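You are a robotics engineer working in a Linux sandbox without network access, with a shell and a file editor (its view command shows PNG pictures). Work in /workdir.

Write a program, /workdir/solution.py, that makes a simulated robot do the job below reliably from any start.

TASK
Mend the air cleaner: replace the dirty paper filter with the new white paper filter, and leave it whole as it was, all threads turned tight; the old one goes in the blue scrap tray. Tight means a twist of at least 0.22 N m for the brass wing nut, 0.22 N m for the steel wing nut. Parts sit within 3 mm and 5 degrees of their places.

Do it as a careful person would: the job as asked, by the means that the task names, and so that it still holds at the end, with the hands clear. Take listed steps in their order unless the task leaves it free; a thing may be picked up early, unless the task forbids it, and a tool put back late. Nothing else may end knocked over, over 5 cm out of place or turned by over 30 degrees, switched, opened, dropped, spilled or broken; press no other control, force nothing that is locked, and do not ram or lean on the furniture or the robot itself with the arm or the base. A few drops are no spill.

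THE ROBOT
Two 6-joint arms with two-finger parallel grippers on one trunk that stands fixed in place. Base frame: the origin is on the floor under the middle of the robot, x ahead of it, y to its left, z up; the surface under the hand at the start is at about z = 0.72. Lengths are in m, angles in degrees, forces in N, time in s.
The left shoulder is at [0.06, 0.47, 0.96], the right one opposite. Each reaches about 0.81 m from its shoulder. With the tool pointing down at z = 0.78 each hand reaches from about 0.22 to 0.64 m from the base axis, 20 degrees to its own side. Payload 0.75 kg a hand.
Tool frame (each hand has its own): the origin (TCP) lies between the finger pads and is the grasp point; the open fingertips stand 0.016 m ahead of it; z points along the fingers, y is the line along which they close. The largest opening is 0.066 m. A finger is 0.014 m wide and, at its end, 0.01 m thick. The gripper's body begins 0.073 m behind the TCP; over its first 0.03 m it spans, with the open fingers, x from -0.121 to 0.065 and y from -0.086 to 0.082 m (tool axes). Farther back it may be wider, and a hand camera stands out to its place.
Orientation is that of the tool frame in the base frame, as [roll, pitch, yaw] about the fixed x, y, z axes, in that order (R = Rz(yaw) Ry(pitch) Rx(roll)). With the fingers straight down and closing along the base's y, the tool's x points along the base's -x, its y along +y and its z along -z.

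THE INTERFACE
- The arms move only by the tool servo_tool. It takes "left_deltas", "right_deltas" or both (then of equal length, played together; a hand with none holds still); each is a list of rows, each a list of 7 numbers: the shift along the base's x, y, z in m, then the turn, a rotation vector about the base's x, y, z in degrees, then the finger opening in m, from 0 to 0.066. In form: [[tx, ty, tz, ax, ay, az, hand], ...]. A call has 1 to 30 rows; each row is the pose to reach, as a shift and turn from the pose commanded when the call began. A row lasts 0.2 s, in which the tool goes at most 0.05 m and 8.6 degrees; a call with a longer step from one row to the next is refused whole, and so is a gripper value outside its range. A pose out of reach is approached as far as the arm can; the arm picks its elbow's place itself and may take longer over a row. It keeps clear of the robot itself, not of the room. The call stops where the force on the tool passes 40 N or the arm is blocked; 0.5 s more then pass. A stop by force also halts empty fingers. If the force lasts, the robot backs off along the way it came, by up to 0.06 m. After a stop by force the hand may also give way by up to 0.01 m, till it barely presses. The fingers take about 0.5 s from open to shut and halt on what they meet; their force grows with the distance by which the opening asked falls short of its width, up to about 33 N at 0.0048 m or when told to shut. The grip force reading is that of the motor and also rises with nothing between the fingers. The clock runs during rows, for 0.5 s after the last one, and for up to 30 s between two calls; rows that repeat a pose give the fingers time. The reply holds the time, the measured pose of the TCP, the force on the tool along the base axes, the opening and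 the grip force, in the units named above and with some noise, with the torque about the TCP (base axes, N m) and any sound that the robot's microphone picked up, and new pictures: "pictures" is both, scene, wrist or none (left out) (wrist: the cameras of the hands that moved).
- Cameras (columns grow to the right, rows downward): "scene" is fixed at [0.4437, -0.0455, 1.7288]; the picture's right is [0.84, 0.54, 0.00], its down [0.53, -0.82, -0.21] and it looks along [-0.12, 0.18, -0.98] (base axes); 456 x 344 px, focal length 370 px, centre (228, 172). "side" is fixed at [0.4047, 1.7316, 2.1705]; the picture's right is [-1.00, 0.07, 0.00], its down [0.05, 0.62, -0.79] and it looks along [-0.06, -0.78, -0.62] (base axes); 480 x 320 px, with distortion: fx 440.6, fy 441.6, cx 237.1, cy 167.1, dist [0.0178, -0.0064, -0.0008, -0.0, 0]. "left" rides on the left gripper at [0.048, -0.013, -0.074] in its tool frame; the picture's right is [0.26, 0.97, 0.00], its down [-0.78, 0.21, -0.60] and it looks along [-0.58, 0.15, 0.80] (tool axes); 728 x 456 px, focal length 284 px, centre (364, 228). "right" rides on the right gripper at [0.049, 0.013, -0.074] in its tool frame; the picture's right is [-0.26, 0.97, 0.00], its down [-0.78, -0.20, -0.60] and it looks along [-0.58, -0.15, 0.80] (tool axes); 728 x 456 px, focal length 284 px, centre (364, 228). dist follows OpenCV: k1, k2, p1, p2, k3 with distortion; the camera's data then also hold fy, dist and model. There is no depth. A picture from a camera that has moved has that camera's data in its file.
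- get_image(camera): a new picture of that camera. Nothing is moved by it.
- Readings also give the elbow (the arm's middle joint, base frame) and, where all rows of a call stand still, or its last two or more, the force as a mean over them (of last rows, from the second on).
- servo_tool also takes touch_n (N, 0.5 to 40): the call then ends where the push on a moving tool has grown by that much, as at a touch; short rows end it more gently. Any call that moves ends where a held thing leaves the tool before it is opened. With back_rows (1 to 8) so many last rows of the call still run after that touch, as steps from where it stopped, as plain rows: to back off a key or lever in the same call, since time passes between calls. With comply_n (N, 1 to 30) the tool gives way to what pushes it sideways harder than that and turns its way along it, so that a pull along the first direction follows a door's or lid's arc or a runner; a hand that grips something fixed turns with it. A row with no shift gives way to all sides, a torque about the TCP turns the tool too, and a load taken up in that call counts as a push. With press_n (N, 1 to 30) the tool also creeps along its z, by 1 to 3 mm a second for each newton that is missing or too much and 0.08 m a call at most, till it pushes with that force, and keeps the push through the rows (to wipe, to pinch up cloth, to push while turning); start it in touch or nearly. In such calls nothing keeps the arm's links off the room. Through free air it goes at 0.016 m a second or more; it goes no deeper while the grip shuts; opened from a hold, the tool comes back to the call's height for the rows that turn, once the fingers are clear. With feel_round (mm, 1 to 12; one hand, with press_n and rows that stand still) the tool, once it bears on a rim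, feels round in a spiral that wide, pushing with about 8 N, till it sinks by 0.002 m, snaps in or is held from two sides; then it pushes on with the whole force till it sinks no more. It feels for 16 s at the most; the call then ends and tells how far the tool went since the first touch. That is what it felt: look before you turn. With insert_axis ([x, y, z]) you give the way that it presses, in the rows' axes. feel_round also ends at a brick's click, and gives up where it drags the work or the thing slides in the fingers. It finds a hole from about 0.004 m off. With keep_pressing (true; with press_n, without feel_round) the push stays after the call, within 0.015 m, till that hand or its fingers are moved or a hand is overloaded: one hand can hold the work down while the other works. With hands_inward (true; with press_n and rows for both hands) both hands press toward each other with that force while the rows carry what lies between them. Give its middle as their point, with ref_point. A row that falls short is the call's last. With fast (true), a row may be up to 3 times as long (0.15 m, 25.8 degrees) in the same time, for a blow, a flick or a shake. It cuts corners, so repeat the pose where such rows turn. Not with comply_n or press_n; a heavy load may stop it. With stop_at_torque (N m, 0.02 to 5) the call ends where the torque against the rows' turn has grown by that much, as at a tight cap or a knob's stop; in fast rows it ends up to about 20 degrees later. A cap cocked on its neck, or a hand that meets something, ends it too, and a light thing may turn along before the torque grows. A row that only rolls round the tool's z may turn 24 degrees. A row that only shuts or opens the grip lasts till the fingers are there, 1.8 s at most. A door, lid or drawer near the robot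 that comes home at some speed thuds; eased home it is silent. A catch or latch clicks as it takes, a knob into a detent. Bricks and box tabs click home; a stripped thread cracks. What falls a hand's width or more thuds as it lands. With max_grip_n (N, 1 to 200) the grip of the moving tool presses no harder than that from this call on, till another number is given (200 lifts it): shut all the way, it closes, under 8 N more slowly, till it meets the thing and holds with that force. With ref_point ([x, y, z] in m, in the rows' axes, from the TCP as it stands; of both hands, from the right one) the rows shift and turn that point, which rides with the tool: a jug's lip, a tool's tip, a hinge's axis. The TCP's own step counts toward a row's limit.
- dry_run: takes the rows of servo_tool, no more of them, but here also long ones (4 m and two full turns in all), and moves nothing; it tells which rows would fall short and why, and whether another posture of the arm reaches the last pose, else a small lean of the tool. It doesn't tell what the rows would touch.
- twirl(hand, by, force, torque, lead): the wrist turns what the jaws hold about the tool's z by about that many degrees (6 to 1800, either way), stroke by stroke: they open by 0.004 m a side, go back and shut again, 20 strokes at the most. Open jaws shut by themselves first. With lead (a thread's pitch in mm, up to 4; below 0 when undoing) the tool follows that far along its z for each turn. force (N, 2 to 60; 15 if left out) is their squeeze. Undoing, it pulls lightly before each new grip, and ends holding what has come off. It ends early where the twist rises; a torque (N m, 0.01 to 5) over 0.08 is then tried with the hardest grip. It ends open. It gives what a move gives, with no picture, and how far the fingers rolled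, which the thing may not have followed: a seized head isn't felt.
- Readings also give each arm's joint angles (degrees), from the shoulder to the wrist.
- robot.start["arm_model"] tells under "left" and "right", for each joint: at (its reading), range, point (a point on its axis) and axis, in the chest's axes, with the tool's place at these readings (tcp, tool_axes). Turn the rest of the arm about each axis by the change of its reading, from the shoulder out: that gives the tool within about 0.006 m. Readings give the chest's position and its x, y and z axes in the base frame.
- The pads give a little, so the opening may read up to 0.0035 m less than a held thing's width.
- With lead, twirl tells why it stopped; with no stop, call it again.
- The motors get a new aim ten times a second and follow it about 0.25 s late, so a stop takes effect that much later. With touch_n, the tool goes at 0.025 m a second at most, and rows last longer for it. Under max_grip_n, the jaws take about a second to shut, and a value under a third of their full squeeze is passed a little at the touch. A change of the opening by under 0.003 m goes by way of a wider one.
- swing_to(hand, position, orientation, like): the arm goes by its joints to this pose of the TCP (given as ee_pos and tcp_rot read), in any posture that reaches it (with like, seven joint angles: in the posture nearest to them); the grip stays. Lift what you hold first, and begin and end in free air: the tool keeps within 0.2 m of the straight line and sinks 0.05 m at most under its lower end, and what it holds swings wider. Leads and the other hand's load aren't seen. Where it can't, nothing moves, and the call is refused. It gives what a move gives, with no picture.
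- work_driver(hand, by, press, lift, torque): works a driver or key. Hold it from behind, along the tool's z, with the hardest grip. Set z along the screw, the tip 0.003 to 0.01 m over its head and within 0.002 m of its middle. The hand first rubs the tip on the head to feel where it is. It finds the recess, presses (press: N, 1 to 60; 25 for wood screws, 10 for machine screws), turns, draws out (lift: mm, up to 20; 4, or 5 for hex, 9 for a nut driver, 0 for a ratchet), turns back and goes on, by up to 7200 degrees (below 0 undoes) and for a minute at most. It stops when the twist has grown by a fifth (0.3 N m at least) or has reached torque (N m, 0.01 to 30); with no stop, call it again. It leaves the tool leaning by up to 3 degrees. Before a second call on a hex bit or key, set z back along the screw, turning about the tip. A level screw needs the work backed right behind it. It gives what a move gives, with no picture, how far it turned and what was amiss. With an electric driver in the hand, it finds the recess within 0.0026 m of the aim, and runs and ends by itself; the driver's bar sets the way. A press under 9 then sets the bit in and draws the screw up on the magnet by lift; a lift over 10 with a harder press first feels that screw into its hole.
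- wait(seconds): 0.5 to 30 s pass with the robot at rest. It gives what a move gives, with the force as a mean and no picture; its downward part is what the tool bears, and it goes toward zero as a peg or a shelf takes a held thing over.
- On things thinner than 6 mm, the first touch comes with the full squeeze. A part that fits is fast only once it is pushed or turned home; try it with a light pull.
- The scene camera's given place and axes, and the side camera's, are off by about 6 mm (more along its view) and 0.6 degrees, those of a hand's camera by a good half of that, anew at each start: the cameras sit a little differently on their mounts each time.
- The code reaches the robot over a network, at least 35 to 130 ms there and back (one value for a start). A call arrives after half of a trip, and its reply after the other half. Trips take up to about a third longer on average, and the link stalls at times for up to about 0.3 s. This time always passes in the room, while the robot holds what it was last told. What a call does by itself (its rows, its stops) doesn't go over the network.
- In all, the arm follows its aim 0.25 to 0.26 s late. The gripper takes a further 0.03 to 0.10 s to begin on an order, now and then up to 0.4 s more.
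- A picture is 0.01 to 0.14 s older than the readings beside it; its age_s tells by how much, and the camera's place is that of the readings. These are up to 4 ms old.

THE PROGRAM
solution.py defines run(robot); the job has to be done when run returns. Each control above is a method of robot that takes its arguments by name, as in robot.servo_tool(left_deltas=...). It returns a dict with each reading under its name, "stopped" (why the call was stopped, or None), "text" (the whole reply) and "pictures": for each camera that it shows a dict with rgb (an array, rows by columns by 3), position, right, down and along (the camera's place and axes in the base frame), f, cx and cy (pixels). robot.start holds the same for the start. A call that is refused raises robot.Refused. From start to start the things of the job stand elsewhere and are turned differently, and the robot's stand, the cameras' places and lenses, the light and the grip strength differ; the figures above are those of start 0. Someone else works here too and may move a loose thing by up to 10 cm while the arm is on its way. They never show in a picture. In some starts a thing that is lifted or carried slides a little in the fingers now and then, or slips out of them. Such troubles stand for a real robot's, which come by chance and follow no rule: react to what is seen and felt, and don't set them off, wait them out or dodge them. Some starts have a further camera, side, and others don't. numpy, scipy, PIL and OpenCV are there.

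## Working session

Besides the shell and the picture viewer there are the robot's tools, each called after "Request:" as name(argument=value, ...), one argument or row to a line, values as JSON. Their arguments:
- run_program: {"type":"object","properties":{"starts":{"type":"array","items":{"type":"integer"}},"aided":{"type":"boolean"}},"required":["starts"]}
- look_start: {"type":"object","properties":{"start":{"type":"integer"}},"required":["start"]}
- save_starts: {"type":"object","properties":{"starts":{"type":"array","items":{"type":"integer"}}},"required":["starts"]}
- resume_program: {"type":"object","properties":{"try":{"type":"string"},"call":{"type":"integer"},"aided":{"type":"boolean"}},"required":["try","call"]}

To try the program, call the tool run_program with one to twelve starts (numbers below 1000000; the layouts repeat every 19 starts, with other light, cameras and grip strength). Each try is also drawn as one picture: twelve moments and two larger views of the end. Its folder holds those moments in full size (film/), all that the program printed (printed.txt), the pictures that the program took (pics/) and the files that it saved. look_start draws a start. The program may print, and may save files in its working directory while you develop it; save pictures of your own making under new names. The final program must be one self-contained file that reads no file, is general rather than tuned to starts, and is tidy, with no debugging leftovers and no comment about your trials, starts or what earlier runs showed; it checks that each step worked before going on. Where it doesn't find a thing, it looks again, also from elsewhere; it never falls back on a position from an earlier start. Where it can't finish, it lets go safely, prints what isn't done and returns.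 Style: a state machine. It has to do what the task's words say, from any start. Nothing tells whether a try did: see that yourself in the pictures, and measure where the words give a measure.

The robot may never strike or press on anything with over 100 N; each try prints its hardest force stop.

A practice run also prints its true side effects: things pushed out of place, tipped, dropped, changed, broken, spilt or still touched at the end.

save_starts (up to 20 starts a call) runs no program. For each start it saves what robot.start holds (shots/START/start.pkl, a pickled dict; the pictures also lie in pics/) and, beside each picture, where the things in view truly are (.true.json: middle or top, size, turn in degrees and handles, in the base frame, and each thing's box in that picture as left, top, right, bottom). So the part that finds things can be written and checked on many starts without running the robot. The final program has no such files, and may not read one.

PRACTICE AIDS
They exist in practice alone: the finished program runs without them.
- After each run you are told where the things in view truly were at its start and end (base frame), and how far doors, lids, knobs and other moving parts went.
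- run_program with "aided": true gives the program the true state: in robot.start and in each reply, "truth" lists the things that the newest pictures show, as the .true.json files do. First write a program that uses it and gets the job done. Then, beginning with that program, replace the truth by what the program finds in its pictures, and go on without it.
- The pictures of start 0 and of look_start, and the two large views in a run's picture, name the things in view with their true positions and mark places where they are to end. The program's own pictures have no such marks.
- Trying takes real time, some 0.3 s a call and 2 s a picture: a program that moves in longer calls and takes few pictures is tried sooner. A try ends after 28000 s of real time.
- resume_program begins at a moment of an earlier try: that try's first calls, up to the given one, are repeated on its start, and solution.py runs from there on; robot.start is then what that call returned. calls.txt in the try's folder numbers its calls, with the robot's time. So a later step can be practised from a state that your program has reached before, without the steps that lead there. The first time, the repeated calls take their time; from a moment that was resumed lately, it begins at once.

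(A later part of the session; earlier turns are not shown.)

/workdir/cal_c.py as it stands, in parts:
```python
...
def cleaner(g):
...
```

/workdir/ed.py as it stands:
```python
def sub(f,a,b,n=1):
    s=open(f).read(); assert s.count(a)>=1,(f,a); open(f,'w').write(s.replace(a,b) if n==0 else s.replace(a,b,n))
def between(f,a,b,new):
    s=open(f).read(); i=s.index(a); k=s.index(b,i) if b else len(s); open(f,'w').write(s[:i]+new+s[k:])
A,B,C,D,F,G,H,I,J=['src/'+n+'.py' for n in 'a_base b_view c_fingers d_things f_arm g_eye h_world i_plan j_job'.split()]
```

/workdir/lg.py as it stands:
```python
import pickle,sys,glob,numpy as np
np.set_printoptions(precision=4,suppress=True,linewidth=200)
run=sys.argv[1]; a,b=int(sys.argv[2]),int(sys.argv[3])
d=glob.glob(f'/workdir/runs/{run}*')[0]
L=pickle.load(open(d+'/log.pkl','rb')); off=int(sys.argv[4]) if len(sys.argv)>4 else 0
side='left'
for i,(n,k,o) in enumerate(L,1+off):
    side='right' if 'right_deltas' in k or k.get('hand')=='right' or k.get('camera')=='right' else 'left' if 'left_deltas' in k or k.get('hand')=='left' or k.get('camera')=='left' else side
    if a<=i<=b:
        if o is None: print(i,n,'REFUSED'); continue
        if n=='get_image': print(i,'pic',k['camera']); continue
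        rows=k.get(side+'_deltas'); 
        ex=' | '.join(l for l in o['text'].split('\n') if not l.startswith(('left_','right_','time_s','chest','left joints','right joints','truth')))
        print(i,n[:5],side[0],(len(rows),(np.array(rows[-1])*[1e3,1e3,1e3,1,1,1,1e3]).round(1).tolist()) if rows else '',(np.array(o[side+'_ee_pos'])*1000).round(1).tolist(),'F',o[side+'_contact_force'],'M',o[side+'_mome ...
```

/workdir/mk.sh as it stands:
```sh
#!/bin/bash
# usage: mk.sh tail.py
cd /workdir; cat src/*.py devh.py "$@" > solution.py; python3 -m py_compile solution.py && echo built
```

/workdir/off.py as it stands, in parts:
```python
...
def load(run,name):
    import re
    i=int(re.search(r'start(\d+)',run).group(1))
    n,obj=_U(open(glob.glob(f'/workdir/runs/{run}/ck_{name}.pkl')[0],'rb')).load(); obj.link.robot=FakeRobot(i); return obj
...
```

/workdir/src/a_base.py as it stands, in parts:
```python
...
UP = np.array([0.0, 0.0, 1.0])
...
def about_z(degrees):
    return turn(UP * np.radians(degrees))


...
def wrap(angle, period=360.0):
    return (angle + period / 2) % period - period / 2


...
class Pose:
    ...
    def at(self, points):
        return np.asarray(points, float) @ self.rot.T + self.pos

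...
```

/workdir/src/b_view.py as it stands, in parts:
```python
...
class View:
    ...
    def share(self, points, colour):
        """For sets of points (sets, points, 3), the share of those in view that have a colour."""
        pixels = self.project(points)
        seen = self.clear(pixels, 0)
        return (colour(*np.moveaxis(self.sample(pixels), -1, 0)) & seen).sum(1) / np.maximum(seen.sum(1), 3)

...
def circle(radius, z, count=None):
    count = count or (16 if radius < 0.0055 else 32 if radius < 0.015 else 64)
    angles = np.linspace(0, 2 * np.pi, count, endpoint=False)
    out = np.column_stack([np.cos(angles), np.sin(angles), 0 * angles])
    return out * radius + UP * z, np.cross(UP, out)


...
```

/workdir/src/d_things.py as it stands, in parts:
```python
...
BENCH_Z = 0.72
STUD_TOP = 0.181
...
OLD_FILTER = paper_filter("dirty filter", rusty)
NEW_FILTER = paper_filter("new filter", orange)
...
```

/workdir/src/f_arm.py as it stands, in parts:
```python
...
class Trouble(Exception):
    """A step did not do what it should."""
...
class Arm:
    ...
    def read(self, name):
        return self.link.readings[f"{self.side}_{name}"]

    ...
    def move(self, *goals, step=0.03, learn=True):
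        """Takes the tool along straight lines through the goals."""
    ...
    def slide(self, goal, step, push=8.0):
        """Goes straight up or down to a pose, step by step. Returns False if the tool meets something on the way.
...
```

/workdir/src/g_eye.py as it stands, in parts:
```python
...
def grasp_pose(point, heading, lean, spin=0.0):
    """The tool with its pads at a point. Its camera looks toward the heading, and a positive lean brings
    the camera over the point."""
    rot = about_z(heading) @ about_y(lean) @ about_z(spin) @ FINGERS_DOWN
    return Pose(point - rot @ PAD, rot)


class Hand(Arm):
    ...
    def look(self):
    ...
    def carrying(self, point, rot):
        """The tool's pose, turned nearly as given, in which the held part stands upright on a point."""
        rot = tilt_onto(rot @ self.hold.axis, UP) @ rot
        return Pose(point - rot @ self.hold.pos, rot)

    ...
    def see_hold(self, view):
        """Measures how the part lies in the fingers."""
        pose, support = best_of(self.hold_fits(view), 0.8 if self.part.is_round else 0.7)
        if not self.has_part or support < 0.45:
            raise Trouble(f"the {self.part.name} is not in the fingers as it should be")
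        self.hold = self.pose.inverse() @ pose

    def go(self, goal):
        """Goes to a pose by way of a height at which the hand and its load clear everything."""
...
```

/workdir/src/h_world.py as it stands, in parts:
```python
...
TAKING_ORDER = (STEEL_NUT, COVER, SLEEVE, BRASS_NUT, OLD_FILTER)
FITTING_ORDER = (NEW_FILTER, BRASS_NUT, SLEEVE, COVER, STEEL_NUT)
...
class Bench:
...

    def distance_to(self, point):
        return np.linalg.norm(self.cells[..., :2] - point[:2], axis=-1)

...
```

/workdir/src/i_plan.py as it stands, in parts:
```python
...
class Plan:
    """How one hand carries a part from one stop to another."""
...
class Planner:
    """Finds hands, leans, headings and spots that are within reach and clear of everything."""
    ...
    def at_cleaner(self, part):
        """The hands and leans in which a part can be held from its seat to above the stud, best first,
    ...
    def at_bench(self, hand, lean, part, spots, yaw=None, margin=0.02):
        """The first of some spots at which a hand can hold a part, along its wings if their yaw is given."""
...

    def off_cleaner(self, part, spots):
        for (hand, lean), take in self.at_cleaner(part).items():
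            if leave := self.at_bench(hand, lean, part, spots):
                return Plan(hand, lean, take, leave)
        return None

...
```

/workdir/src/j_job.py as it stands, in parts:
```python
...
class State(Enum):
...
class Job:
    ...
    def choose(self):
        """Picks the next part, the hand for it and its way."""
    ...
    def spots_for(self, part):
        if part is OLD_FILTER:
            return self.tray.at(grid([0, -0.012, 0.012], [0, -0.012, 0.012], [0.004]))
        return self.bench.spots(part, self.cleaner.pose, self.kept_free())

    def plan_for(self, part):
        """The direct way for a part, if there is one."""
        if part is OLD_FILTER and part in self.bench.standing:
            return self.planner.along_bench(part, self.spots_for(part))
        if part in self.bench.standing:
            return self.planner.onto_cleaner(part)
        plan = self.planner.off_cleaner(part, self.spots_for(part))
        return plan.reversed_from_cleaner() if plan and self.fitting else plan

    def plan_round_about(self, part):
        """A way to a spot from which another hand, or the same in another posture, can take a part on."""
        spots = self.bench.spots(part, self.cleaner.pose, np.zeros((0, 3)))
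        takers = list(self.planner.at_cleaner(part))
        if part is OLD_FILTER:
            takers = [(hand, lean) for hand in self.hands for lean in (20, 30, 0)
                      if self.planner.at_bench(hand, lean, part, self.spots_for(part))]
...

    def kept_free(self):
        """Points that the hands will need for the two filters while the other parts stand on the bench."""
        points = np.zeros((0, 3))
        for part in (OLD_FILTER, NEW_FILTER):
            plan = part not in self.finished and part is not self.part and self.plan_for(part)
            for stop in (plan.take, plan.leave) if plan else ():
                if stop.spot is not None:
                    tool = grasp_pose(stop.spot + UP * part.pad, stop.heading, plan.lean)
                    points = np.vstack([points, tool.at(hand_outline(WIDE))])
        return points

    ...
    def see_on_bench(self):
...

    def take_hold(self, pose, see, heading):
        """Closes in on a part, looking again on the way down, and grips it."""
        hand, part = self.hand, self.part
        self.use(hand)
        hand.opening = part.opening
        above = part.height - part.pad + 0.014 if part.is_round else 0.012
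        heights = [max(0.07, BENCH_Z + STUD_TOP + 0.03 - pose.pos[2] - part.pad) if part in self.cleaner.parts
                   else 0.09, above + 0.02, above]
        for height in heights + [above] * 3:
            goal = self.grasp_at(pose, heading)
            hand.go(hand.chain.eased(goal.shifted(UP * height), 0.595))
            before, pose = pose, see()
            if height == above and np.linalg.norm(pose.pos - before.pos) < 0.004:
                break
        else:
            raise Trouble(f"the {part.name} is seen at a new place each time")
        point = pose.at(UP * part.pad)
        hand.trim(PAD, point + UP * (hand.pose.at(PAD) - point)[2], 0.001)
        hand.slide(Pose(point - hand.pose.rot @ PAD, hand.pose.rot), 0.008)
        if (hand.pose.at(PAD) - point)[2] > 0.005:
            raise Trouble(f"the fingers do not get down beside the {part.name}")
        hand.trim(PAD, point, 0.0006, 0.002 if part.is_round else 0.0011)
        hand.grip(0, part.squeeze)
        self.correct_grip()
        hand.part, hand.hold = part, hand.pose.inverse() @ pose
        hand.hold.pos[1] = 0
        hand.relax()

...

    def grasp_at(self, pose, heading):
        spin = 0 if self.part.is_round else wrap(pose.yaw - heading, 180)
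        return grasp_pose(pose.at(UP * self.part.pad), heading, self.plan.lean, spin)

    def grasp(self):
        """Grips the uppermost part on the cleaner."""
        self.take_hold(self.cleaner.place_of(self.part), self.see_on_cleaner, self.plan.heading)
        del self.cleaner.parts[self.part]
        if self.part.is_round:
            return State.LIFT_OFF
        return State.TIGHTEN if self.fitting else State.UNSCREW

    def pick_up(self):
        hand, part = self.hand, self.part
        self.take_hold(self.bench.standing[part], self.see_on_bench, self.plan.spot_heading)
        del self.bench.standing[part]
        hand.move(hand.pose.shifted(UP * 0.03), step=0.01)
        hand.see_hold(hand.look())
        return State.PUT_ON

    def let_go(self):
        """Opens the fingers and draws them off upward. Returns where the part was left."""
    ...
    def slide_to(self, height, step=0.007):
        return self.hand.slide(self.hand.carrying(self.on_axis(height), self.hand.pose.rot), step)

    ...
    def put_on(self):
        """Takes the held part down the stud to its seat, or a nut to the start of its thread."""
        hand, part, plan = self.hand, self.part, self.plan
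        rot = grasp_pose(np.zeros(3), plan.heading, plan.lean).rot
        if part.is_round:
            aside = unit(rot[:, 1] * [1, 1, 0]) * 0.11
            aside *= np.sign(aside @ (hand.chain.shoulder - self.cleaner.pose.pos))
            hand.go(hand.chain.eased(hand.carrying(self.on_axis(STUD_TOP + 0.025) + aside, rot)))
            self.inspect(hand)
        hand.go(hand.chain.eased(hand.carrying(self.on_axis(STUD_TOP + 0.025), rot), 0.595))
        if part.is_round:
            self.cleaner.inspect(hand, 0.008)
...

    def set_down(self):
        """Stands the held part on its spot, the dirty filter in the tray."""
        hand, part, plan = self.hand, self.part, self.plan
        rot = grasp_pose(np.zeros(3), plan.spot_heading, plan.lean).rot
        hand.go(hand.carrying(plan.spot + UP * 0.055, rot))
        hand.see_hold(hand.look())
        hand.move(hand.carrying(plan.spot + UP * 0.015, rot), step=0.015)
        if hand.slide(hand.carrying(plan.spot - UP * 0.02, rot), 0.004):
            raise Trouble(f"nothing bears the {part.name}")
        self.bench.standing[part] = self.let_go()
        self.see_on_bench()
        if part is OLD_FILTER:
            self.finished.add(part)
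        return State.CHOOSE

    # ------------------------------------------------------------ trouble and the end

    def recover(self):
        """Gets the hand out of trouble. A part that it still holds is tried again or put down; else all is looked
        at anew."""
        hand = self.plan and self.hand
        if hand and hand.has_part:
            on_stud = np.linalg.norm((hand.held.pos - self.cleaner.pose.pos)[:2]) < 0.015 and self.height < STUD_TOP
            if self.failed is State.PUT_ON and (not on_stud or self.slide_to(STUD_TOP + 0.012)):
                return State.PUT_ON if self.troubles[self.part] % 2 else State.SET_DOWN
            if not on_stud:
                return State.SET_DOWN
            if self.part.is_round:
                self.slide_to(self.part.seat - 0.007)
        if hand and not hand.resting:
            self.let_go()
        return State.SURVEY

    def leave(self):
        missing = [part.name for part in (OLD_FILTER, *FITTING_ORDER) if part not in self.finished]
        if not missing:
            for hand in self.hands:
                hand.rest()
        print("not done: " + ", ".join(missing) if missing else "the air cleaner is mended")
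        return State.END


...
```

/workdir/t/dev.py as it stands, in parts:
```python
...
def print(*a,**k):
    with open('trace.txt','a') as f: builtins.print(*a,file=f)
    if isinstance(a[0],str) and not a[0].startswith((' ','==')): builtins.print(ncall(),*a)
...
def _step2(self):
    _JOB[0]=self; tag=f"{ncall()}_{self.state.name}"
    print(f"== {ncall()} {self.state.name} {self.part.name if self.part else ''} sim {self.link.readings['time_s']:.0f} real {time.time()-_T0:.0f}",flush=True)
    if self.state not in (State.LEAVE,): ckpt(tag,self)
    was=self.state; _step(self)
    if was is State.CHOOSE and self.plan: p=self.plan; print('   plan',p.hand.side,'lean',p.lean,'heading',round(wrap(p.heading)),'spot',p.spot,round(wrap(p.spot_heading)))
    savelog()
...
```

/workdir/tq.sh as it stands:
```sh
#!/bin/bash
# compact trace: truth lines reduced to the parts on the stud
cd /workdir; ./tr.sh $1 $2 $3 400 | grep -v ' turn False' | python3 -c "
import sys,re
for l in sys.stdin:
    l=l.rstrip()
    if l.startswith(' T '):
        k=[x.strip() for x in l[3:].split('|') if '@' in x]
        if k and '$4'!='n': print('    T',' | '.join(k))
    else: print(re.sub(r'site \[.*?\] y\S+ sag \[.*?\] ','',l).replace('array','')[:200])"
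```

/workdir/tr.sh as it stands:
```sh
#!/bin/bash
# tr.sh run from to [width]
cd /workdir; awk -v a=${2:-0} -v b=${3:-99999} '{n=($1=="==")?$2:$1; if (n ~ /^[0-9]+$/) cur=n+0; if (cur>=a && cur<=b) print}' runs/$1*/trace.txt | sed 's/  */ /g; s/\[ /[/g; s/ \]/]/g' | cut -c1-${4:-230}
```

```bash
cd /workdir; python3 - <<'EOF'
from ed import *
between(I,"    def off_cleaner(",None,'''    def takes(self, part):
        """The hands and leans in which a part can be taken from where it is, best first, each with its stop."""
        if part in self.cleaner.parts:
            return self.at_cleaner(part)
        pose = self.bench.standing[part]
        spots, yaw = np.array([[*pose.pos[:2], BENCH_Z]]), None if part.is_round else pose.yaw
        postures = [*self.at_cleaner(part), *((hand, lean) for lean in (20, 0, 30, -20, -35) for hand in self.hands)]
        found = {}
        for margin in (0.02, 0.008):
            for hand, lean in postures:
                if stop := self.at_bench(hand, lean, part, spots, yaw, margin):
                    found.setdefault((hand, lean), stop)
        return found

    def to_cleaner(self, part):
        leaves = self.at_cleaner(part)
        return next((Plan(*posture, take, leaves[posture]) for posture, take in self.takes(part).items()
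                     if posture in leaves), None)

    def to_bench(self, part, spots):
        return next((Plan(*posture, take, leave) for posture, take in self.takes(part).items()
                     if (leave := self.at_bench(*posture, part, spots))), None)

    def to_takers(self, part, spots, takers):
        """A way to one of the spots at which one of some hands, each with its lean, can take a part on."""
        good = [any(self.at_bench(*posture, part, spot[None]) for posture in takers) for spot in spots[:100]]
        return self.to_bench(part, spots[:100][good])
''')
between(J,"    def plan_for(","    def kept_free(",'''    def plan_for(self, part):
        """The direct way for a part, if there is one."""
        if part is NEW_FILTER or self.fitting:
            return self.planner.to_cleaner(part)
        return self.planner.to_bench(part, self.spots_for(part))

    def plan_round_about(self, part):
        """A way to a spot from which the other hand, or the same in another posture, can take a part on."""
        takers = list(self.planner.at_cleaner(part))
        if part is OLD_FILTER:
            takers = [(hand, lean) for hand in self.hands for lean in (20, 30, 0)
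                      if self.planner.at_bench(hand, lean, part, self.spots_for(part))]
        return self.planner.to_takers(part, self.bench.spots(part, self.cleaner.pose, self.kept_free()), takers)

''')
sub(J,"self.see_on_cleaner, self.plan.heading)","self.see_on_cleaner)")
sub(J,"self.see_on_bench, self.plan.spot_heading)","self.see_on_bench)")
sub(J,"def take_hold(self, pose, see, heading):","def take_hold(self, pose, see):")
sub(J,"self.grasp_at(pose, heading)","self.grasp_at(pose)")
between(J,"    def grasp_at(","    def grasp(self)",'''    def grasp_at(self, pose):
        heading = self.plan.take.heading
        spin = 0 if self.part.is_round else wrap(pose.yaw - heading, 180)
        if self.plan.take.spot is not None:
            spin -= np.clip(spin, -16, 16)
        return grasp_pose(pose.at(UP * self.part.pad), heading, self.plan.lean, spin)

    def carry_on(self):
        self.hand.see_hold(self.hand.look())
        return State.PUT_ON if self.plan.leave.spot is None else State.SET_DOWN

''')
sub(J,'''        hand.see_hold(hand.look())
        return State.PUT_ON

''','''        return self.carry_on()

''')
sub(J,'''        hand.see_hold(hand.look())
        return State.PUT_ON if self.fitting else State.SET_DOWN
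''','''        return self.carry_on()
''')
sub(J,"np.zeros(3), plan.heading, plan.lean","np.zeros(3), plan.leave.heading, plan.lean")
between(J,"    def set_down(","    # ------------------------------------------------------------ trouble",'''    def set_down(self):
        """Stands the held part on its spot, the dirty filter in the tray."""
        hand, part, spot = self.hand, self.part, self.plan.leave.spot
        rot = grasp_pose(np.zeros(3), self.plan.leave.heading, self.plan.lean).rot
        hand.go(hand.carrying(spot + UP * 0.055, rot))
        hand.see_hold(hand.look())
        hand.move(hand.carrying(spot + UP * 0.04, rot))
        if not hand.slide(hand.carrying(spot + UP * 0.012, rot), 0.01):
            raise Trouble(f"something is in the way of the {part.name}")
        if hand.slide(hand.carrying(spot - UP * 0.02, rot), 0.003):
            raise Trouble(f"nothing bears the {part.name}")
        self.bench.standing[part] = self.let_go()
        pose = self.see_on_bench()
        if part is OLD_FILTER and hand.look().share(pose.at(circle(0.037, 0.003)[0])[None], blue)[0] > 0.45:
            self.finished.add(part)
        return State.CHOOSE

''')
between(J,"            if self.failed is State.PUT_ON and","            if self.part.is_round:\n                self.slide_to(self.part.seat",'''            if self.failed is State.PUT_ON and (not on_stud or self.slide_to(STUD_TOP + 0.012)):
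                return State.PUT_ON if self.troubles[self.part] % 2 else self.find_other_spot()
            if not on_stud:
                return self.find_other_spot()
''')
sub(J,"    def leave(self):",'''    def find_other_spot(self):
        if self.plan.leave.spot is not None:
            self.bench.shun(self.plan.leave.spot)
        spots = self.bench.spots(self.part, self.cleaner.pose, self.kept_free())
        leave = self.planner.at_bench(self.hand, self.plan.lean, self.part, spots)
        if leave is None:
            raise Trouble(f"there is no room for the {self.part.name}")
        self.plan.leave = leave
        return State.SET_DOWN

    def leave(self):''')
sub(H,"    def distance_to(",'''    def shun(self, spot):
        self.room = np.minimum(self.room, self.distance_to(spot))

    def distance_to(''')
sub('t/dev.py',"'heading',round(wrap(p.heading)),'spot',p.spot,round(wrap(p.spot_heading)))","'take',round(wrap(p.take.heading)),p.take.spot,'leave',round(wrap(p.leave.heading)),p.leave.spot)")
EOF
cat > x.py <<'EOF'
exec(open('off.py').read())
def ps(p): return 'NONE' if p is None else f"{p.hand.side[0]}{p.lean}/{wrap(p.take.heading):.0f}/{wrap(p.leave.heading):.0f}"
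for run,n in (('028_start0','349_CHOOSE'),('028_start5','339_CHOOSE')):
    j=load(run,n); j.planner=Planner(j.hands,j.cleaner,j.bench); print(j.choose(),ps(j.plan), ps(j.plan_round_about(j.part)))
for d in sorted(glob.glob('runs/026_*'),key=lambda s:int(s.split('start')[1])):
    run=d.split('/')[1]; j=load(run,'*CHOOSE'); j.planner=Planner(j.hands,j.cleaner,j.bench)
    j.tray=Pose([*j.tray.pos[:2],BENCH_Z],about_z(j.tray.yaw)); j.bench.standing[NEW_FILTER].pos[2]=BENCH_Z
    out=[]; t=time.time()
    for part in TAKING_ORDER+FITTING_ORDER:
        j.choose(); p=j.plan; assert j.part is part; out.append(f"{part.name[:5]} {ps(p)}")
        if len(out)<=5:
            j.bench.standing[part]=Pose(p.leave.spot+[*np.random.randn(2)*0.003,0],about_z(p.leave.heading+np.random.uniform(-22,22))); del j.cleaner.parts[part]
            if part is OLD_FILTER: j.finished.add(part)
        else: del j.bench.standing[part]; j.finished.add(part); j.cleaner.parts[part]=Pose(UP*part.seat)
    print(run[4:],' | '.join(out),round(time.time()-t,1))
EOF
python3 x.py
```

```text
State.PICK_UP l0/-155/-51 NONE
State.PICK_UP l0/87/-48 l20/71/84
start0 steel l0/-51/10 | cover l20/104/118 | foam  l20/104/87 | brass l0/-51/-124 | dirty r28/-148/-162 | new f l20/132/104 | brass l0/-119/-51 | foam  l20/87/104 | cover l20/119/104 | steel l0/14/-51 2.7
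start1 steel l0/-57/-12 | cover l20/98/128 | foam  l20/98/72 | brass l0/-57/-41 | dirty l20/98/26 | new f l20/94/98 | brass l0/-41/-57 | foam  l20/72/98 | cover l20/127/98 | steel l0/-15/-57 2.3
start2 steel l0/-56/64 | cover l20/99/92 | foam  l20/99/126 | brass l0/-56/-28 | dirty l20/99/88 | new f l20/54/99 | brass l0/-14/-56 | foam  l20/126/99 | cover l20/92/99 | steel l0/60/-56 3.8
start5 steel l0/-48/-22 | cover l20/107/131 | foam  l20/107/156 | brass l0/-48/109 | dirty l20/107/154 | new f l20/127/107 | brass l0/104/-48 | foam  l20/156/107 | cover l20/131/107 | steel l0/-20/-48 2.3
start6 steel r0/51/-10 | cover r20/-154/177 | foam  r20/-154/-101 | brass r0/51/52 | dirty r20/-154/-172 | new f l28/115/99 | brass r0/49/51 | foam  r20/-100/-154 | cover r20/177/-154 | steel r0/-10/51 2.8
start9 steel l0/-43/-4 | cover l20/112/133 | foam  l20/112/74 | brass l0/-43/96 | dirty l20/112/143 | new f l20/135/112 | brass l0/104/-43 | foam  l20/119/112 | cover l20/133/112 | steel l0/16/-43 2.6
start12 steel l0/-55/63 | cover l20/100/131 | foam  l20/100/24 | brass l0/-55/-26 | dirty r20/-145/-157 | new f l20/117/100 | brass l0/-12/-55 | foam  l20/23/100 | cover l20/132/100 | steel l0/63/-55 2.8
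start13 steel r0/48/123 | cover r35/-157/-125 | foam  r20/-157/-50 | brass r0/48/166 | dirty r20/-157/-133 | new f l35/108/100 | brass r0/-179/48 | foam  r20/-125/-157 | cover r35/-124/-157 | steel r0/134/48 2.7
start14 steel r0/47/-29 | cover r20/-158/174 | foam  r20/-158/-144 | brass r0/47/19 | dirty r20/-158/-177 | new f l35/123/102 | brass r0/15/47 | foam  r20/-144/-158 | cover r20/173/-158 | steel r0/-32/47 2.7
start15 steel l0/-44/-58 | cover l20/111/141 | foam  l20/111/163 | brass l0/-44/130 | dirty l40/111/159 | new f l20/134/111 | brass l0/135/-44 | foam  l20/118/111 | cover l20/141/111 | steel l0/-60/-44 3.4
start17 steel l-4/-53/-24 | cover l20/102/119 | foam  l20/102/119 | brass l-4/-53/94 | dirty r20/-152/-168 | new f l20/114/102 | brass l-4/95/-53 | foam  l20/104/102 | cover l20/119/102 | steel l-4/-31/-53 2.6
start18 steel r0/51/-26 | cover r20/-154/176 | foam  r20/-154/-86 | brass r0/51/50 | dirty r20/-154/-172 | new f l28/118/99 | brass r0/43/51 | foam  r20/-86/-154 | cover r20/177/-154 | steel r0/-19/51 3.1
```

```bash
cd /workdir; ./mk.sh t/dev.py
```

```text
built
```

Request:
run_program(
  starts=[0,1,14],
  aided=true,
)

```text
start 0: the program ran to its end; ended at 1262 s after 710 calls; force stops 0; side effects: none; picture: runs/029_start0/film.png
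truly, at the start (base frame, m): white paper filter middle [0.397, 0.321, 0.75], turned -51.0 degrees; air cleaner cover middle [0.405, 0.05, 0.837], turned -90.0 degrees; steel wing nut middle [0.405, 0.05, 0.897], turned -90.0 degrees; scrap top [0.4, -0.15, 0.724], turned -90.0 degrees; air cleaner base middle [0.405, 0.05, 0.81], turned -90.0 degrees; blue scrap tray middle [0.4, -0.15, 0.735], turned -90.0 degrees
truly, at the end (base frame, m): white paper filter middle [0.407, 0.048, 0.816], turned -81.0 degrees; air cleaner cover middle [0.407, 0.048, 0.837], turned -90.0 degrees; steel wing nut middle [0.407, 0.049, 0.897], turned -81.0 degrees; dirty paper filter middle [0.39, -0.13, 0.754], turned -106.0 degrees; scrap top [0.4, -0.15, 0.724], turned -90.0 degrees; microfibre cloth middle [0.44, -0.471, 0.723]
509 PICK_UP: the fingers do not get down beside the foam sleeve
710 the air cleaner is mended

start 1: the program ran to its end; ended at 1222 s after 704 calls; force stops 0; side effects: none; picture: runs/029_start1/film.png
truly, at the start (base frame, m): white paper filter middle [0.279, 0.331, 0.75], turned -74.0 degrees; air cleaner cover middle [0.255, 0.15, 0.837], turned -90.0 degrees; steel wing nut middle [0.255, 0.15, 0.897], turned -90.0 degrees; scrap top [0.25, -0.05, 0.724], turned -90.0 degrees; nut driver middle [0.54, -0.4, 0.735], turned -92.0 degrees; microfibre cloth middle [0.291, -0.371, 0.723]; tape measure middle [0.56, -0.59, 0.753], turned -80.0 degrees; cross screwdriver middle [0.61, -0.41, 0.735], turned -87.0 degrees; torch middle [0.495, -0.18, 0.742], turned -90.0 degrees; air cleaner base middle [0.255, 0.15, 0.81], turned -90.0 degrees
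truly, at the end (base frame, m): white paper filter middle [0.255, 0.149, 0.816], turned -69.0 degrees; air cleaner cover middle [0.256, 0.148, 0.837], turned -90.0 degrees; steel wing nut middle [0.256, 0.149, 0.897], turned -110.0 degrees; dirty paper filter middle [0.254, -0.053, 0.754], turned -161.0 degrees; scrap top [0.25, -0.051, 0.724], turned -90.0 degrees; microfibre cloth middle [0.291, -0.371, 0.723]; tape measure middle [0.56, -0.59, 0.753], turned -80.0 degrees; nut driver middle [0.54, -0.4, 0.735], turned -92.0 degrees
471 PICK_UP: the fingers do not get down beside the foam sleeve
704 the air cleaner is mended

start 14: the program ran to its end; ended at 1156 s after 684 calls; force stops 0; side effects: ac foam is still touched; picture: runs/029_start14/film.png
truly, at the start (base frame, m): white paper filter middle [0.472, 0.217, 0.75], turned -150.0 degrees; air cleaner cover middle [0.455, -0.05, 0.837], turned -90.0 degrees; steel wing nut middle [0.455, -0.05, 0.897], turned -90.0 degrees; scrap top [0.45, -0.25, 0.724], turned -90.0 degrees; blue scrap tray middle [0.45, -0.25, 0.735], turned -90.0 degrees; air cleaner base middle [0.455, -0.05, 0.81], turned -90.0 degrees
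truly, at the end (base frame, m): white paper filter middle [0.457, -0.05, 0.816], turned -167.0 degrees; yellow foam sleeve middle [0.456, -0.049, 0.813], turned -84.0 degrees; brass wing nut middle [0.456, -0.05, 0.855], turned 9.0 degrees; air cleaner cover middle [0.598, -0.287, 0.771], turned -117.0 degrees; steel wing nut middle [0.547, -0.166, 0.729], turned -53.0 degrees; dirty paper filter middle [0.452, -0.256, 0.754], turned -104.0 degrees; scrap top [0.45, -0.25, 0.724], turned -90.0 degrees; air cleaner base middle [0.456, -0.05, 0.81], turned -90.0 degrees; blue scrap tray middle [0.45, -0.25, 0.735], turned -90.0 degrees; torch middle [0.695, -0.38, 0.742], turned -90.0 degrees
385 PUT_ON: the brass wing nut does not go down to its seat
400 PUT_ON: the brass wing nut does not go down to its seat
555 PICK_UP: the right arm cannot reach [0.351 0.047 0.777]
556 RECOVER: the right arm stopped: out of reach
634 PUT_ON: the foam sleeve does not go down to its seat
684 PUT_ON: the foam sleeve does not go down to its seat
684 not done: foam sleeve, cover, steel wing nut
```

```bash
cd /workdir; ./tr.sh 029_start0 385 512 | grep -v '^ T' | sed 's/site \[[^]]*\] y[^ ]* sag \[[^]]*\] //; s/array//g' | cut -c1-250
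```

```text
 386 bench (([299.7, 119.2, 718.1]), 85) 0.87 T brass [299 118] z0 t0 y-92.0 | base [0.405, 0.05] y-90.0
 389 trim 3 rounds left [2.9 0.6 0.9]
 391 slide True off [0.8 -1. -0.2] F [-4.6, 7.2, 3.6]
 396 trim 5 rounds left [0.3 0.5 0.3]
 397 grip (0, 200.0) w 0.0155 f 32.9
 400 hold [0.1 0. 19.4] ax [-0.8 0.1] w 0.0155 H0.86/1 T brass [299 116] z30 t0 y-93.0 | base [0.405, 0.05] y-90.0
== 400 PUT_ON brass wing nut sim 672 real 1292
 403 inspect ok new f[0.5 0.4 65.3] HELD [-2.3 -0.7 202.1] tilt [0.3 -0.6] hold [0.2 0.1 19.4] H0.95/1 0.93 0.97 n0.91
 406 inspect ok new f[0.6 0.4 65.3] HELD [0.8 0. 186.3] tilt [-0. -0.1] hold [0.3 0. 19.3] H0.95/1 0.93 0.94 n0.92
 408 trim 2 rounds left [3.1 0.2 0.3]
 409 dip F [-5.0, 6.3, 1.3] h 170.9 at [-0.3 -1.3 170.9]
 414 slide True off [0. 0.1 -2.6] F [-3.1, 4.6, 2.1] h 141.2
 418 slide False off [0.6 -0.2 5.1] F [6.8, -8.5, 14.2] h 131.9
== 419 TIGHTEN brass wing nut sim 698 real 1337
 420 turn False roll 89.3 tw 0.06 w 0.0145 at [-1.6 -0.3 151.] F [-4.9, 5.2, 1.6]
 422 turn False roll 89.6 tw 0.04 w 0.0145 at [0.6 1.5 150.6] F [-2.1, 3.5, 0.5]
 424 turn False roll 89.5 tw 0.07 w 0.0145 at [-0.3 1. 150.3] F [0.6, -1.4, 2.5]
 426 turn False roll 89.3 tw 0.09 w 0.0145 at [0.2 0.9 149.6] F [8.6, -9.7, 6.0]
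 428 turn False roll 89.5 tw 0.10 w 0.0145 at [0.1 0.9 149.] F [7.8, -9.9, 6.7]
 430 turn False roll 89.4 tw 0.07 w 0.0145 at [-0.1 1. 149.3] F [7.3, -9.6, 8.5]
 432 turn False roll 89.7 tw 0.05 w 0.0145 at [0.3 1. 148.7] F [0.8, -2.0, 1.1]
 434 turn False roll 89.4 tw 0.10 w 0.0145 at [-0.3 0.8 148.] F [6.4, -9.0, 8.1]
 436 turn False roll 89.6 tw 0.08 w 0.0145 at [-0.1 1.1 146.8] F [-1.7, 2.0, 1.1]
 438 turn False roll 89.5 tw 0.05 w 0.0145 at [0.1 1.3 146.6] F [-5.3, 6.3, -0.6]
 440 turn False roll 89.2 tw 0.08 w 0.0145 at [-0.1 0.9 145.3] F [-3.6, 4.2, 0.7]
 442 turn False roll 89.2 tw 0.04 w 0.0145 at [0.4 1.1 144.6] F [-3.4, 3.3, 0.3]
 444 turn True roll 7.0 tw -0.16 w 0.0145 at [0.2 0.7 144.7] F [-3.2, 4.8, 0.8]
 471 creep False idle 0.07 [(7.2, 0.21), (8.9, 0.23), (10.4, 0.28), (12.0, 0.31), (13.2, 0.34), (14.3, 0.38), (15.7, 0.32), (16.8, 0.34), (18.3, 0.3), (19.6, 0.36), (20.3, 0.32), (22.3, 0.3), (23.1, 0.28), (25.3, 0.28), (26.5, 0.2
 472 turn True roll 59.6 tw -0.13 w 0.015 at [0.5 1.5 144.6] F [0.0, 0.8, 0.5]
 492 creep True idle 0.07 [(60.0, 0.22), (61.4, 0.29), (62.8, 0.32), (63.8, 0.37), (65.2, 0.3), (66.5, 0.31), (67.9, 0.27), (69.3, 0.28), (71.2, 0.29), (72.5, 0.31), (74.0, 0.29), (75.4, 0.28), (76.7, 0.31), (77.9, 0.32), (79.0, 0
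 494 grip (0.046,) w 0.0457 f 0.1
== 495 CHECK brass wing nut sim 875 real 1712
 496 inspect ok new f[0.7 0.6 65.5] brass[0.1 -0. 125.7] 0.91 0.94 n0.85 b0.86
== 496 CHOOSE brass wing nut sim 875 real 1717
 plan left lean 20 take 129 [0.5227 0.2481 0.72] leave 104 None
== 496 PICK_UP foam sleeve sim 875 real 1717
 500 bench (([523.1, 248.3, 717.1]), 0) 0.92 T foam [524 248] z0 t0 | base [0.406, 0.05] y-90.0
 502 bench (([522.3, 248.1, 718.1]), 0) 0.94 T foam [524 248] z0 t0 | base [0.406, 0.05] y-90.0
 504 bench (([522.5, 247.8, 718.3]), 0) 0.96 T foam [524 248] z0 t0 | base [0.406, 0.05] y-90.0
 505 trim 1 rounds left [2. 0.4 0.5]
 509 slide True off [3.5 -3.6 11.] F [-8.7, 2.5, 4.1]
PICK_UP: the fingers do not get down beside the foam sleeve
== 509 RECOVER foam sleeve sim 897 real 1743
 511 grip (0.066,) w 0.0657 f 0.1
== 512 SURVEY foam sleeve sim 901 real 1746
```

```bash
cd /workdir; grep -h creep runs/029*/trace.txt | sed 's/[()]//g; s/, 0\./:./g' | cut -c1-600; grep -h "turn True" runs/029*/trace.txt; python3 lg.py 029_start0 505 511 | cut -c1-150;  python3 lg.py 029_start1 467 472 | cut -c1-150; ./tr.sh 029_start1 464 471| grep -v '^ T'
```

```text
 471 creep False idle 0.07 [7.2:.21, 8.9:.23, 10.4:.28, 12.0:.31, 13.2:.34, 14.3:.38, 15.7:.32, 16.8:.34, 18.3:.3, 19.6:.36, 20.3:.32, 22.3:.3, 23.1:.28, 25.3:.28, 26.5:.23, 28.2:.22, 30.2:.2, 31.7:.22, 33.6:.14, 36.4:.12, 38.5:.12, 40.3:.16, 42.6:.08, 44.6:.1, 47.2:.03, 49.3:.03, 51.6:.0]
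 492 creep True idle 0.07 [60.0:.22, 61.4:.29, 62.8:.32, 63.8:.37, 65.2:.3, 66.5:.31, 67.9:.27, 69.3:.28, 71.2:.29, 72.5:.31, 74.0:.29, 75.4:.28, 76.7:.31, 77.9:.32, 79.0:.44, 79.8:.41, 80.7:.49, 81.5:.53, 81.9:.42, 82.9:.57]
 704 creep True idle 0.08 [27.6:.16, 29.5:.17, 31.3:.17, 33.2:.17, 35.3:.17, 37.0:.2, 38.8:.15, 41.1:.23, 42.7:.17, 44.3:.29, 46.0:.18, 47.7:.29, 49.3:.19, 50.8:.3, 52.3:.28, 53.5:.3, 54.9:.29, 56.3:.29, 57.5:.34, 58.8:.26, 60.2:.33, 61.4:.35, 62.1:.37, 63.0:.44, 64.1:.36, 64.9:.42, 65.8:.37, 66.5:.48]
 448 creep True idle 0.08 [32.6:.1, 34.6:.17, 36.5:.2, 38.2:.22, 40.0:.25, 41.6:.24, 43.0:.21, 45.1:.27, 46.5:.3, 47.9:.28, 49.3:.31, 50.6:.27, 52.4:.33, 53.6:.26, 55.4:.34, 56.7:.24, 58.6:.25, 60.5:.23, 62.1:.22, 63.5:.28, 65.1:.38, 66.2:.4, 67.2:.38, 67.9:.42, 69.2:.44, 70.1:.45, 70.6:.47, 71.6:.52, 72.3:.48, 72.5:.48, 73.2:.54]
 663 creep False idle 0.08 [14.5:.2, 16.3:.22, 18.0:.21, 19.9:.18, 21.8:.21, 23.8:.19, 25.6:.16, 27.4:.15, 30.0:.12, 31.9:.13, 34.1:.1, 36.3:.07, 38.6:.1, 40.8:.09, 43.7, -0.02]
 698 creep True idle 0.07 [56.6:.16, 58.4:.21, 59.9:.27, 61.4:.28, 62.9:.22, 64.3:.3, 65.8:.24, 67.4:.25, 69.0:.31, 70.3:.3, 71.5:.31, 72.7:.29, 74.2:.35, 75.4:.37, 76.5:.35, 77.7:.38, 78.8:.35, 79.8:.42, 80.7:.39, 81.6:.47, 82.5:.44, 83.4:.43, 84.1:.47, 84.8:.48, 85.4:.41, 86.4:.51, 87.1:.49, 87.8:.49, 88.4:.5, 89.0:.5, 89.5:.5, 90.0:.52, 90.5:.48, 91.0:.56]
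 509 creep False idle 0.06 [-1.7:.21:.1:.23, 1.4:.25, 2.7:.32, 4.2:.31, 5.4:.3, 6.5:.37, 8.0:.27, 9.2:.32, 10.7:.26, 12.2:.23, 13.7:.26, 15.2:.3, 16.6:.3, 18.2:.25, 19.7:.24, 21.3:.22, 23.1:.25, 24.9:.22, 26.7:.18, 28.4:.15, 30.4:.13, 32.6:.12, 34.7:.13, 36.9:.1, 39.2:.02, 41.7:.02, 43.8, -0.01, 46.1:.0]
 532 creep True idle 0.06 [52.1:.23, 53.5:.31, 54.8:.36, 56.1:.29, 57.2:.36, 58.2:.35, 59.6:.32, 61.1:.31, 62.4:.27, 63.6:.35, 65.0:.28, 66.1:.33, 67.4:.32, 68.8:.35, 69.7:.34, 71.0:.33, 71.7:.43, 72.8:.37, 73.6:.48, 74.2:.49, 75.1:.48, 75.6:.58]
 444 turn True roll 7.0 tw -0.16 w 0.0145 at [  0.2   0.7 144.7] F [-3.2, 4.8, 0.8]
 472 turn True roll 59.6 tw -0.13 w 0.015 at [  0.5   1.5 144.6] F [0.0, 0.8, 0.5]
 676 turn True roll 26.8 tw -0.08 w 0.0128 at [ -1.7   1.7 187.6] F [-3.1, 4.1, -1.0]
 417 turn True roll 31.9 tw -0.17 w 0.0146 at [ -0.6   1.5 143.9] F [0.2, -0.8, 1.9]
 648 turn True roll 13.8 tw -0.08 w 0.0133 at [  0.6   0.2 186.4] F [1.4, -2.1, 1.6]
 664 turn True roll 56.1 tw -0.18 w 0.0128 at [  0.6   0.6 186.5] F [2.7, -2.7, 2.2]
 480 turn True roll -2.1 tw -0.21 w 0.0148 at [ -0.4  -1.4 144.2] F [-9.6, -9.5, -0.1]
 510 turn True roll 52.5 tw -0.10 w 0.0146 at [ -1.9  -0.7 144. ] F [10.9, 11.4, 7.0]
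505 servo l (2, [0.8, 3.3, -0.6, 1.3, -0.6, -1.3, 66.0]) [519.9, 249.7, 791.7] F [2.1, -1.4, 3.0] M -0.01 w 0.0657 0.1 t 893.4 
506 servo l (2, [-9.1, 0.7, -6.6, 0.2, 2.7, -0.1, 66.0]) [512.3, 251.3, 785.4] F [-3.2, 1.5, 2.7] M 0.09 w 0.0657 0.1 t 894.4 
507 servo l (2, [0.3, 0.9, -7.5, 0.0, 0.0, 0.1, 66.0]) [511.4, 251.3, 778.8] F [1.4, -1.4, 3.9] M -0.06 w 0.0657 0.1 t 895.4 
508 servo l (2, [16.8, -6.9, 5.4, -1.0, -2.4, -0.0, 66.0]) [524.2, 246.4, 780.0] F [-10.4, 4.2, 3.8] M -0.06 w 0.0657 0.0 t 896.4 
509 servo l (2, [0.4, 0.2, -7.5, 0.0, -0.0, 0.0, 66.0]) [524.5, 246.2, 772.9] F [-8.7, 2.5, 4.1] M -0.11 w 0.0657 0.0 t 897.4 
510 servo l (1, [-0.6, -3.1, 17.0, -0.2, 1.7, -0.1, 66.0]) [520.8, 245.5, 775.8] F [-4.6, 1.7, -3.1] M 0.04 w 0.0657 0.0 t 898.3 
511 servo l (2, [0.0, 0.0, 0.0, 0.0, 0.0, 0.0, 66.0]) [521.0, 245.4, 776.1] F [-4.5, 1.6, -3.5] M 0.08 w 0.0657 0.1 t 899.3 
467 servo l (2, [0.7, -0.4, 0.0, -0.1, -0.2, 0.1, 66.0]) [387.6, 43.1, 788.4] F [3.9, -3.5, 1.8] M -0.09 w 0.0658 0.0 t 834.0 
468 servo l (2, [9.4, -9.3, 2.3, -1.1, -0.9, 1.8, 66.0]) [394.9, 35.3, 790.2] F [-6.7, 7.3, 4.1] M -0.13 w 0.0658 0.0 t 834.9 
469 servo l (2, [0.3, -0.2, -6.3, 0.0, -0.0, 0.0, 66.0]) [395.3, 34.9, 785.0] F [-5.6, 5.9, 4.3] M -0.09 w 0.0658 0.1 t 835.9 
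470 servo l (2, [0.3, -0.2, -6.3, 0.0, -0.0, 0.0, 66.0]) [395.7, 34.2, 782.3] F [-7.5, 8.3, 6.8] M -0.13 w 0.0661 0.7 t 836.9 
471 servo l (2, [-4.2, -3.7, -6.3, 0.0, -0.0, -0.6, 66.0]) [396.3, 32.5, 782.0] F [-6.7, 10.5, 14.2] M -0.29 w 0.0662 1.0 t 837.8 
472 servo l (1, [7.3, -3.6, 22.9, -0.7, -0.6, 1.8, 66.0]) [397.8, 30.7, 784.3] F [-6.7, 7.0, -0.9] M 0.11 w 0.0657 0.1 t 838.6 
 467 trim 8 rounds left [4.2 0.2 0.2]
 471 slide False off [8.1 -9.6 18.6] F [-6.7, 10.5, 14.2]
PICK_UP: the fingers do not get down beside the foam sleeve
== 471 RECOVER foam sleeve sim 838 real 1672
 464 turn False roll 89.6 tw 0.09 w 0.0148 at [-0.5 -1.1 148.7] F [1.6, 1.6, 0.4]
 466 turn False roll 89.5 tw 0.09 w 0.0148 at [-0.3 -1.4 149.9] F [0.1, 0.9, 0.5]
 468 turn False roll 89.7 tw 0.04 w 0.0147 at [-0.4 -1.5 150.3] F [-6.9, -7.1, -0.2]
 470 turn False roll 89.8 tw 0.02 w 0.0148 at [-0.6 -1.4 149.1] F [-11.1, -10.8, -0.5]
```

```bash
cd /workdir; ./tq.sh 029_start14 368 430; ./tq.sh 029_start14 548 557;  ./tq.sh 029_start14 590 640
```

```text
 368 trim 1 rounds left [0.3 0.1 0.3]
 369 grip (0, 200.0) w 0.0156 f 33.2
 372 hold [0.2 0. 20.2] ax [-0.6 -0.2] w 0.0156 H0.98/1 T brass [361 -298] z33 t0 y7.0 | base [0.456, -0.05] y-90.0
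== 372 PUT_ON brass wing nut sim 665 real 1314
 374 inspect ok new f[0.3 1. 63.9] HELD [3.4 -4.1 194.2] tilt [9.1 -9.4] hold [-1.7 0.2 28.7] H0.71/21 0.86 0.86 n0.91
    T brass@[-5 -4] z203 t1 y22.0 | white@[1 0] z66 t0
 377 inspect ok new f[0.4 0.9 64.2] HELD [-7.3 7.4 187.2] tilt [14.4 -13.1] hold [-5.8 -1. 25.7] H0.73/14 0.88 0.85 n0.97
    T brass@[3 4] z193 t2 y22.0 | white@[1 0] z66 t0
 383 trim 6 rounds left [0.7 0.5 0.1]
 384 dip F [-14.8, -14.4, 1.2] h 174.6 at [-0.5 -0.1 174.6]
 385 slide False off [-4.8 -4.8 29.9] F [4.0, 3.6, 15.4] h 174.2
PUT_ON: the brass wing nut does not go down to its seat
== 385 RECOVER brass wing nut sim 699 real 1378
 389 slide True off [0.3 0. -4.8] F [-0.8, 0.5, -5.8] h 189.0
== 389 PUT_ON brass wing nut sim 703 real 1385
 391 inspect ok new f[0.3 1.1 64.6] HELD [-7.4 8.7 201.7] tilt [17.1 -16.9] hold [-5.8 -0.7 24.5] H0.75/4 0.94 0.98 n0.96
    T brass@[3 3] z205 t5 y22.0 | white@[1 0] z66 t0
 394 inspect ok new f[0.4 1.1 64.6] HELD [-6.7 6.2 186.4] tilt [12.5 -13.2] hold [-5.2 -0.6 24.6] H0.74/8 0.97 0.97 n0.97
    T brass@[1 3] z191 t1 y22.0 | white@[1 0] z66 t0
 398 trim 4 rounds left [4.2 0.5 0.]
 399 dip F [-13.1, -14.3, 4.3] h 175.2 at [-0.3 -0.2 175.2]
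 400 slide False off [-4.8 -4.2 31.2] F [13.7, 14.6, 9.6] h 175.3
PUT_ON: the brass wing nut does not go down to its seat
== 400 RECOVER brass wing nut sim 716 real 1411
 404 slide True off [0.1 -0.8 -6.1] F [10.7, 10.9, -0.9] h 187.4
== 404 SET_DOWN brass wing nut sim 720 real 1419
 406 hold [-2.3 0.5 22.8] ax [11.8 -0.2] w 0.0143 H0.76/17 T brass [356 -305] z53 t17 y6.0 | base [0.456, -0.05] y-90.0
 411 slide True off [-1.2 -0.1 1.] F [-0.5, 0.2, 4.0] h 12.0
 417 slide False off [3.6 1.8 20.6] F [-8.7, -3.9, 14.6] h -0.4
 419 grip (0.046,) w 0.0456 f 0.0
 421 bench (([358.5, -303.2, 718.9]), 7) 0.93 T brass [359 -303] z0 t0 y7.0 | base [0.456, -0.05] y-90.0
== 421 CHOOSE brass wing nut sim 749 real 1484
 plan right lean -2 take 15 [0.3585 -0.3032 0.72] leave 47 None
== 421 PICK_UP brass wing nut sim 749 real 1484
 423 bench (([360.6, -305.3, 717.5]), 6) 0.95 T brass [359 -303] z0 t0 y7.0 | base [0.456, -0.05] y-90.0
 425 bench (([360.1, -306.5, 720.8]), 7) 0.85 T brass [359 -303] z0 t0 y7.0 | base [0.456, -0.05] y-90.0
 427 bench (([360.3, -306.6, 721.4]), 6) 0.85 T brass [359 -303] z0 t0 y7.0 | base [0.456, -0.05] y-90.0
 427 trim 0 rounds left [0.1 0.3 0.8]
 429 slide True off [-0.3 -0.9 0.5] F [0.4, 1.3, 4.0]
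 553 trim 10 rounds left [18.6 0.7 59.]
 555 slide TROUBLE off [-18. -40.5 36.] F [-10.2, -18.8, 1.6]
PICK_UP: the right arm cannot reach [0.351 0.047 0.777]
== 555 RECOVER foam sleeve sim 1000 real 1972
RECOVER: the right arm stopped: out of reach
== 556 RECOVER foam sleeve sim 1001 real 1973
 595 trim 10 rounds left [0.3 0.4 0.6]
 596 grip (0, 14) w 0.0563 f 12.6
 599 hold [-12.2 1.4 43.8] ax [19.4 -2.1] w 0.0563 H0.97/1 T foam [371 95] z30 t1 | base [0.456, -0.05] y-90.0
== 599 PUT_ON foam sleeve sim 1061 real 2068
 601 inspect ok new f[-0.6 0.4 63.3] brass[-0.1 0. 125.8] HELD [101.5 44. 207.] tilt [2.2 -1.7] hold [-12.1 1.5 43.9] H0.93/1 0.95 0.93 n0.96 b0.83!
    T brass@[0 0] z126 t0 y9.0 | white@[1 0] z66 t0
 603 inspect ok new f[0.3 0.5 64.] brass[-0.2 -0.3 122.5] HELD [0.8 -2. 203.6] tilt [0.2 0.1] hold [-12.1 1.4 43.7] H0.91/1 0.87 0.95 n0.88 b0.89
    T brass@[0 0] z126 t0 y9.0 | foam@[-2 -1] z204 t0 | white@[1 0] z66 t0
 610 slide True off [3.7 3.5 0.1] F [1.6, 2.5, 3.9] h 155.2
 611 inspect ok new f[0.5 0.6 65.5] brass[0.1 0.2 125.7] HELD [-5. 4.2 155.3] tilt [1. -0.7] hold [-12.1 1.4 43.8] H0.96/1 0.87 0.89 n0.91 b0.86
    T brass@[0 0] z126 t0 y9.0 | foam@[4 5] z155 t1 | white@[1 0] z66 t0
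 615 slide True off [2.4 3.1 0.8] F [1.3, 1.9, 4.1] h 134.9
 616 inspect ok new f[0.5 0.6 65.5] brass[0.1 0.2 126.2] HELD [-3.4 3.5 134.9] tilt [0.8 -0.3] hold [-12.4 1.5 43.7] H0.95/1 0.92 0.92 n0.89! b0.86
    T brass@[0 0] z126 t0 y9.0 | foam@[3 3] z134 t1 | white@[1 0] z66 t0
 618 inspect ok new f[0.5 0.6 65.5] brass[0.1 0.1 126.3] HELD [-3.6 4.1 131.2] tilt [1. -1.2] hold [-12.3 1.6 43.8] H0.97/1 0.92 0.94 n0.91! b0.88
    T brass@[0 0] z126 t0 y9.0 | foam@[4 3] z130 t1 | white@[1 0] z66 t0
 626 trim 8 rounds left [6.7 0.2 0.]
 627 dip F [-5.4, -5.4, 1.9] h 117.6 at [2.1 -1.3 117.6]
 633 slide True off [1.6 -0. 3.2] F [-2.5, -2.5, 9.4] h 83.2
 634 slide False off [2. -0. 18.6] F [-3.6, -3.4, 10.3] h 81.6
PUT_ON: the foam sleeve does not go down to its seat
== 634 RECOVER foam sleeve sim 1102 real 2151
```

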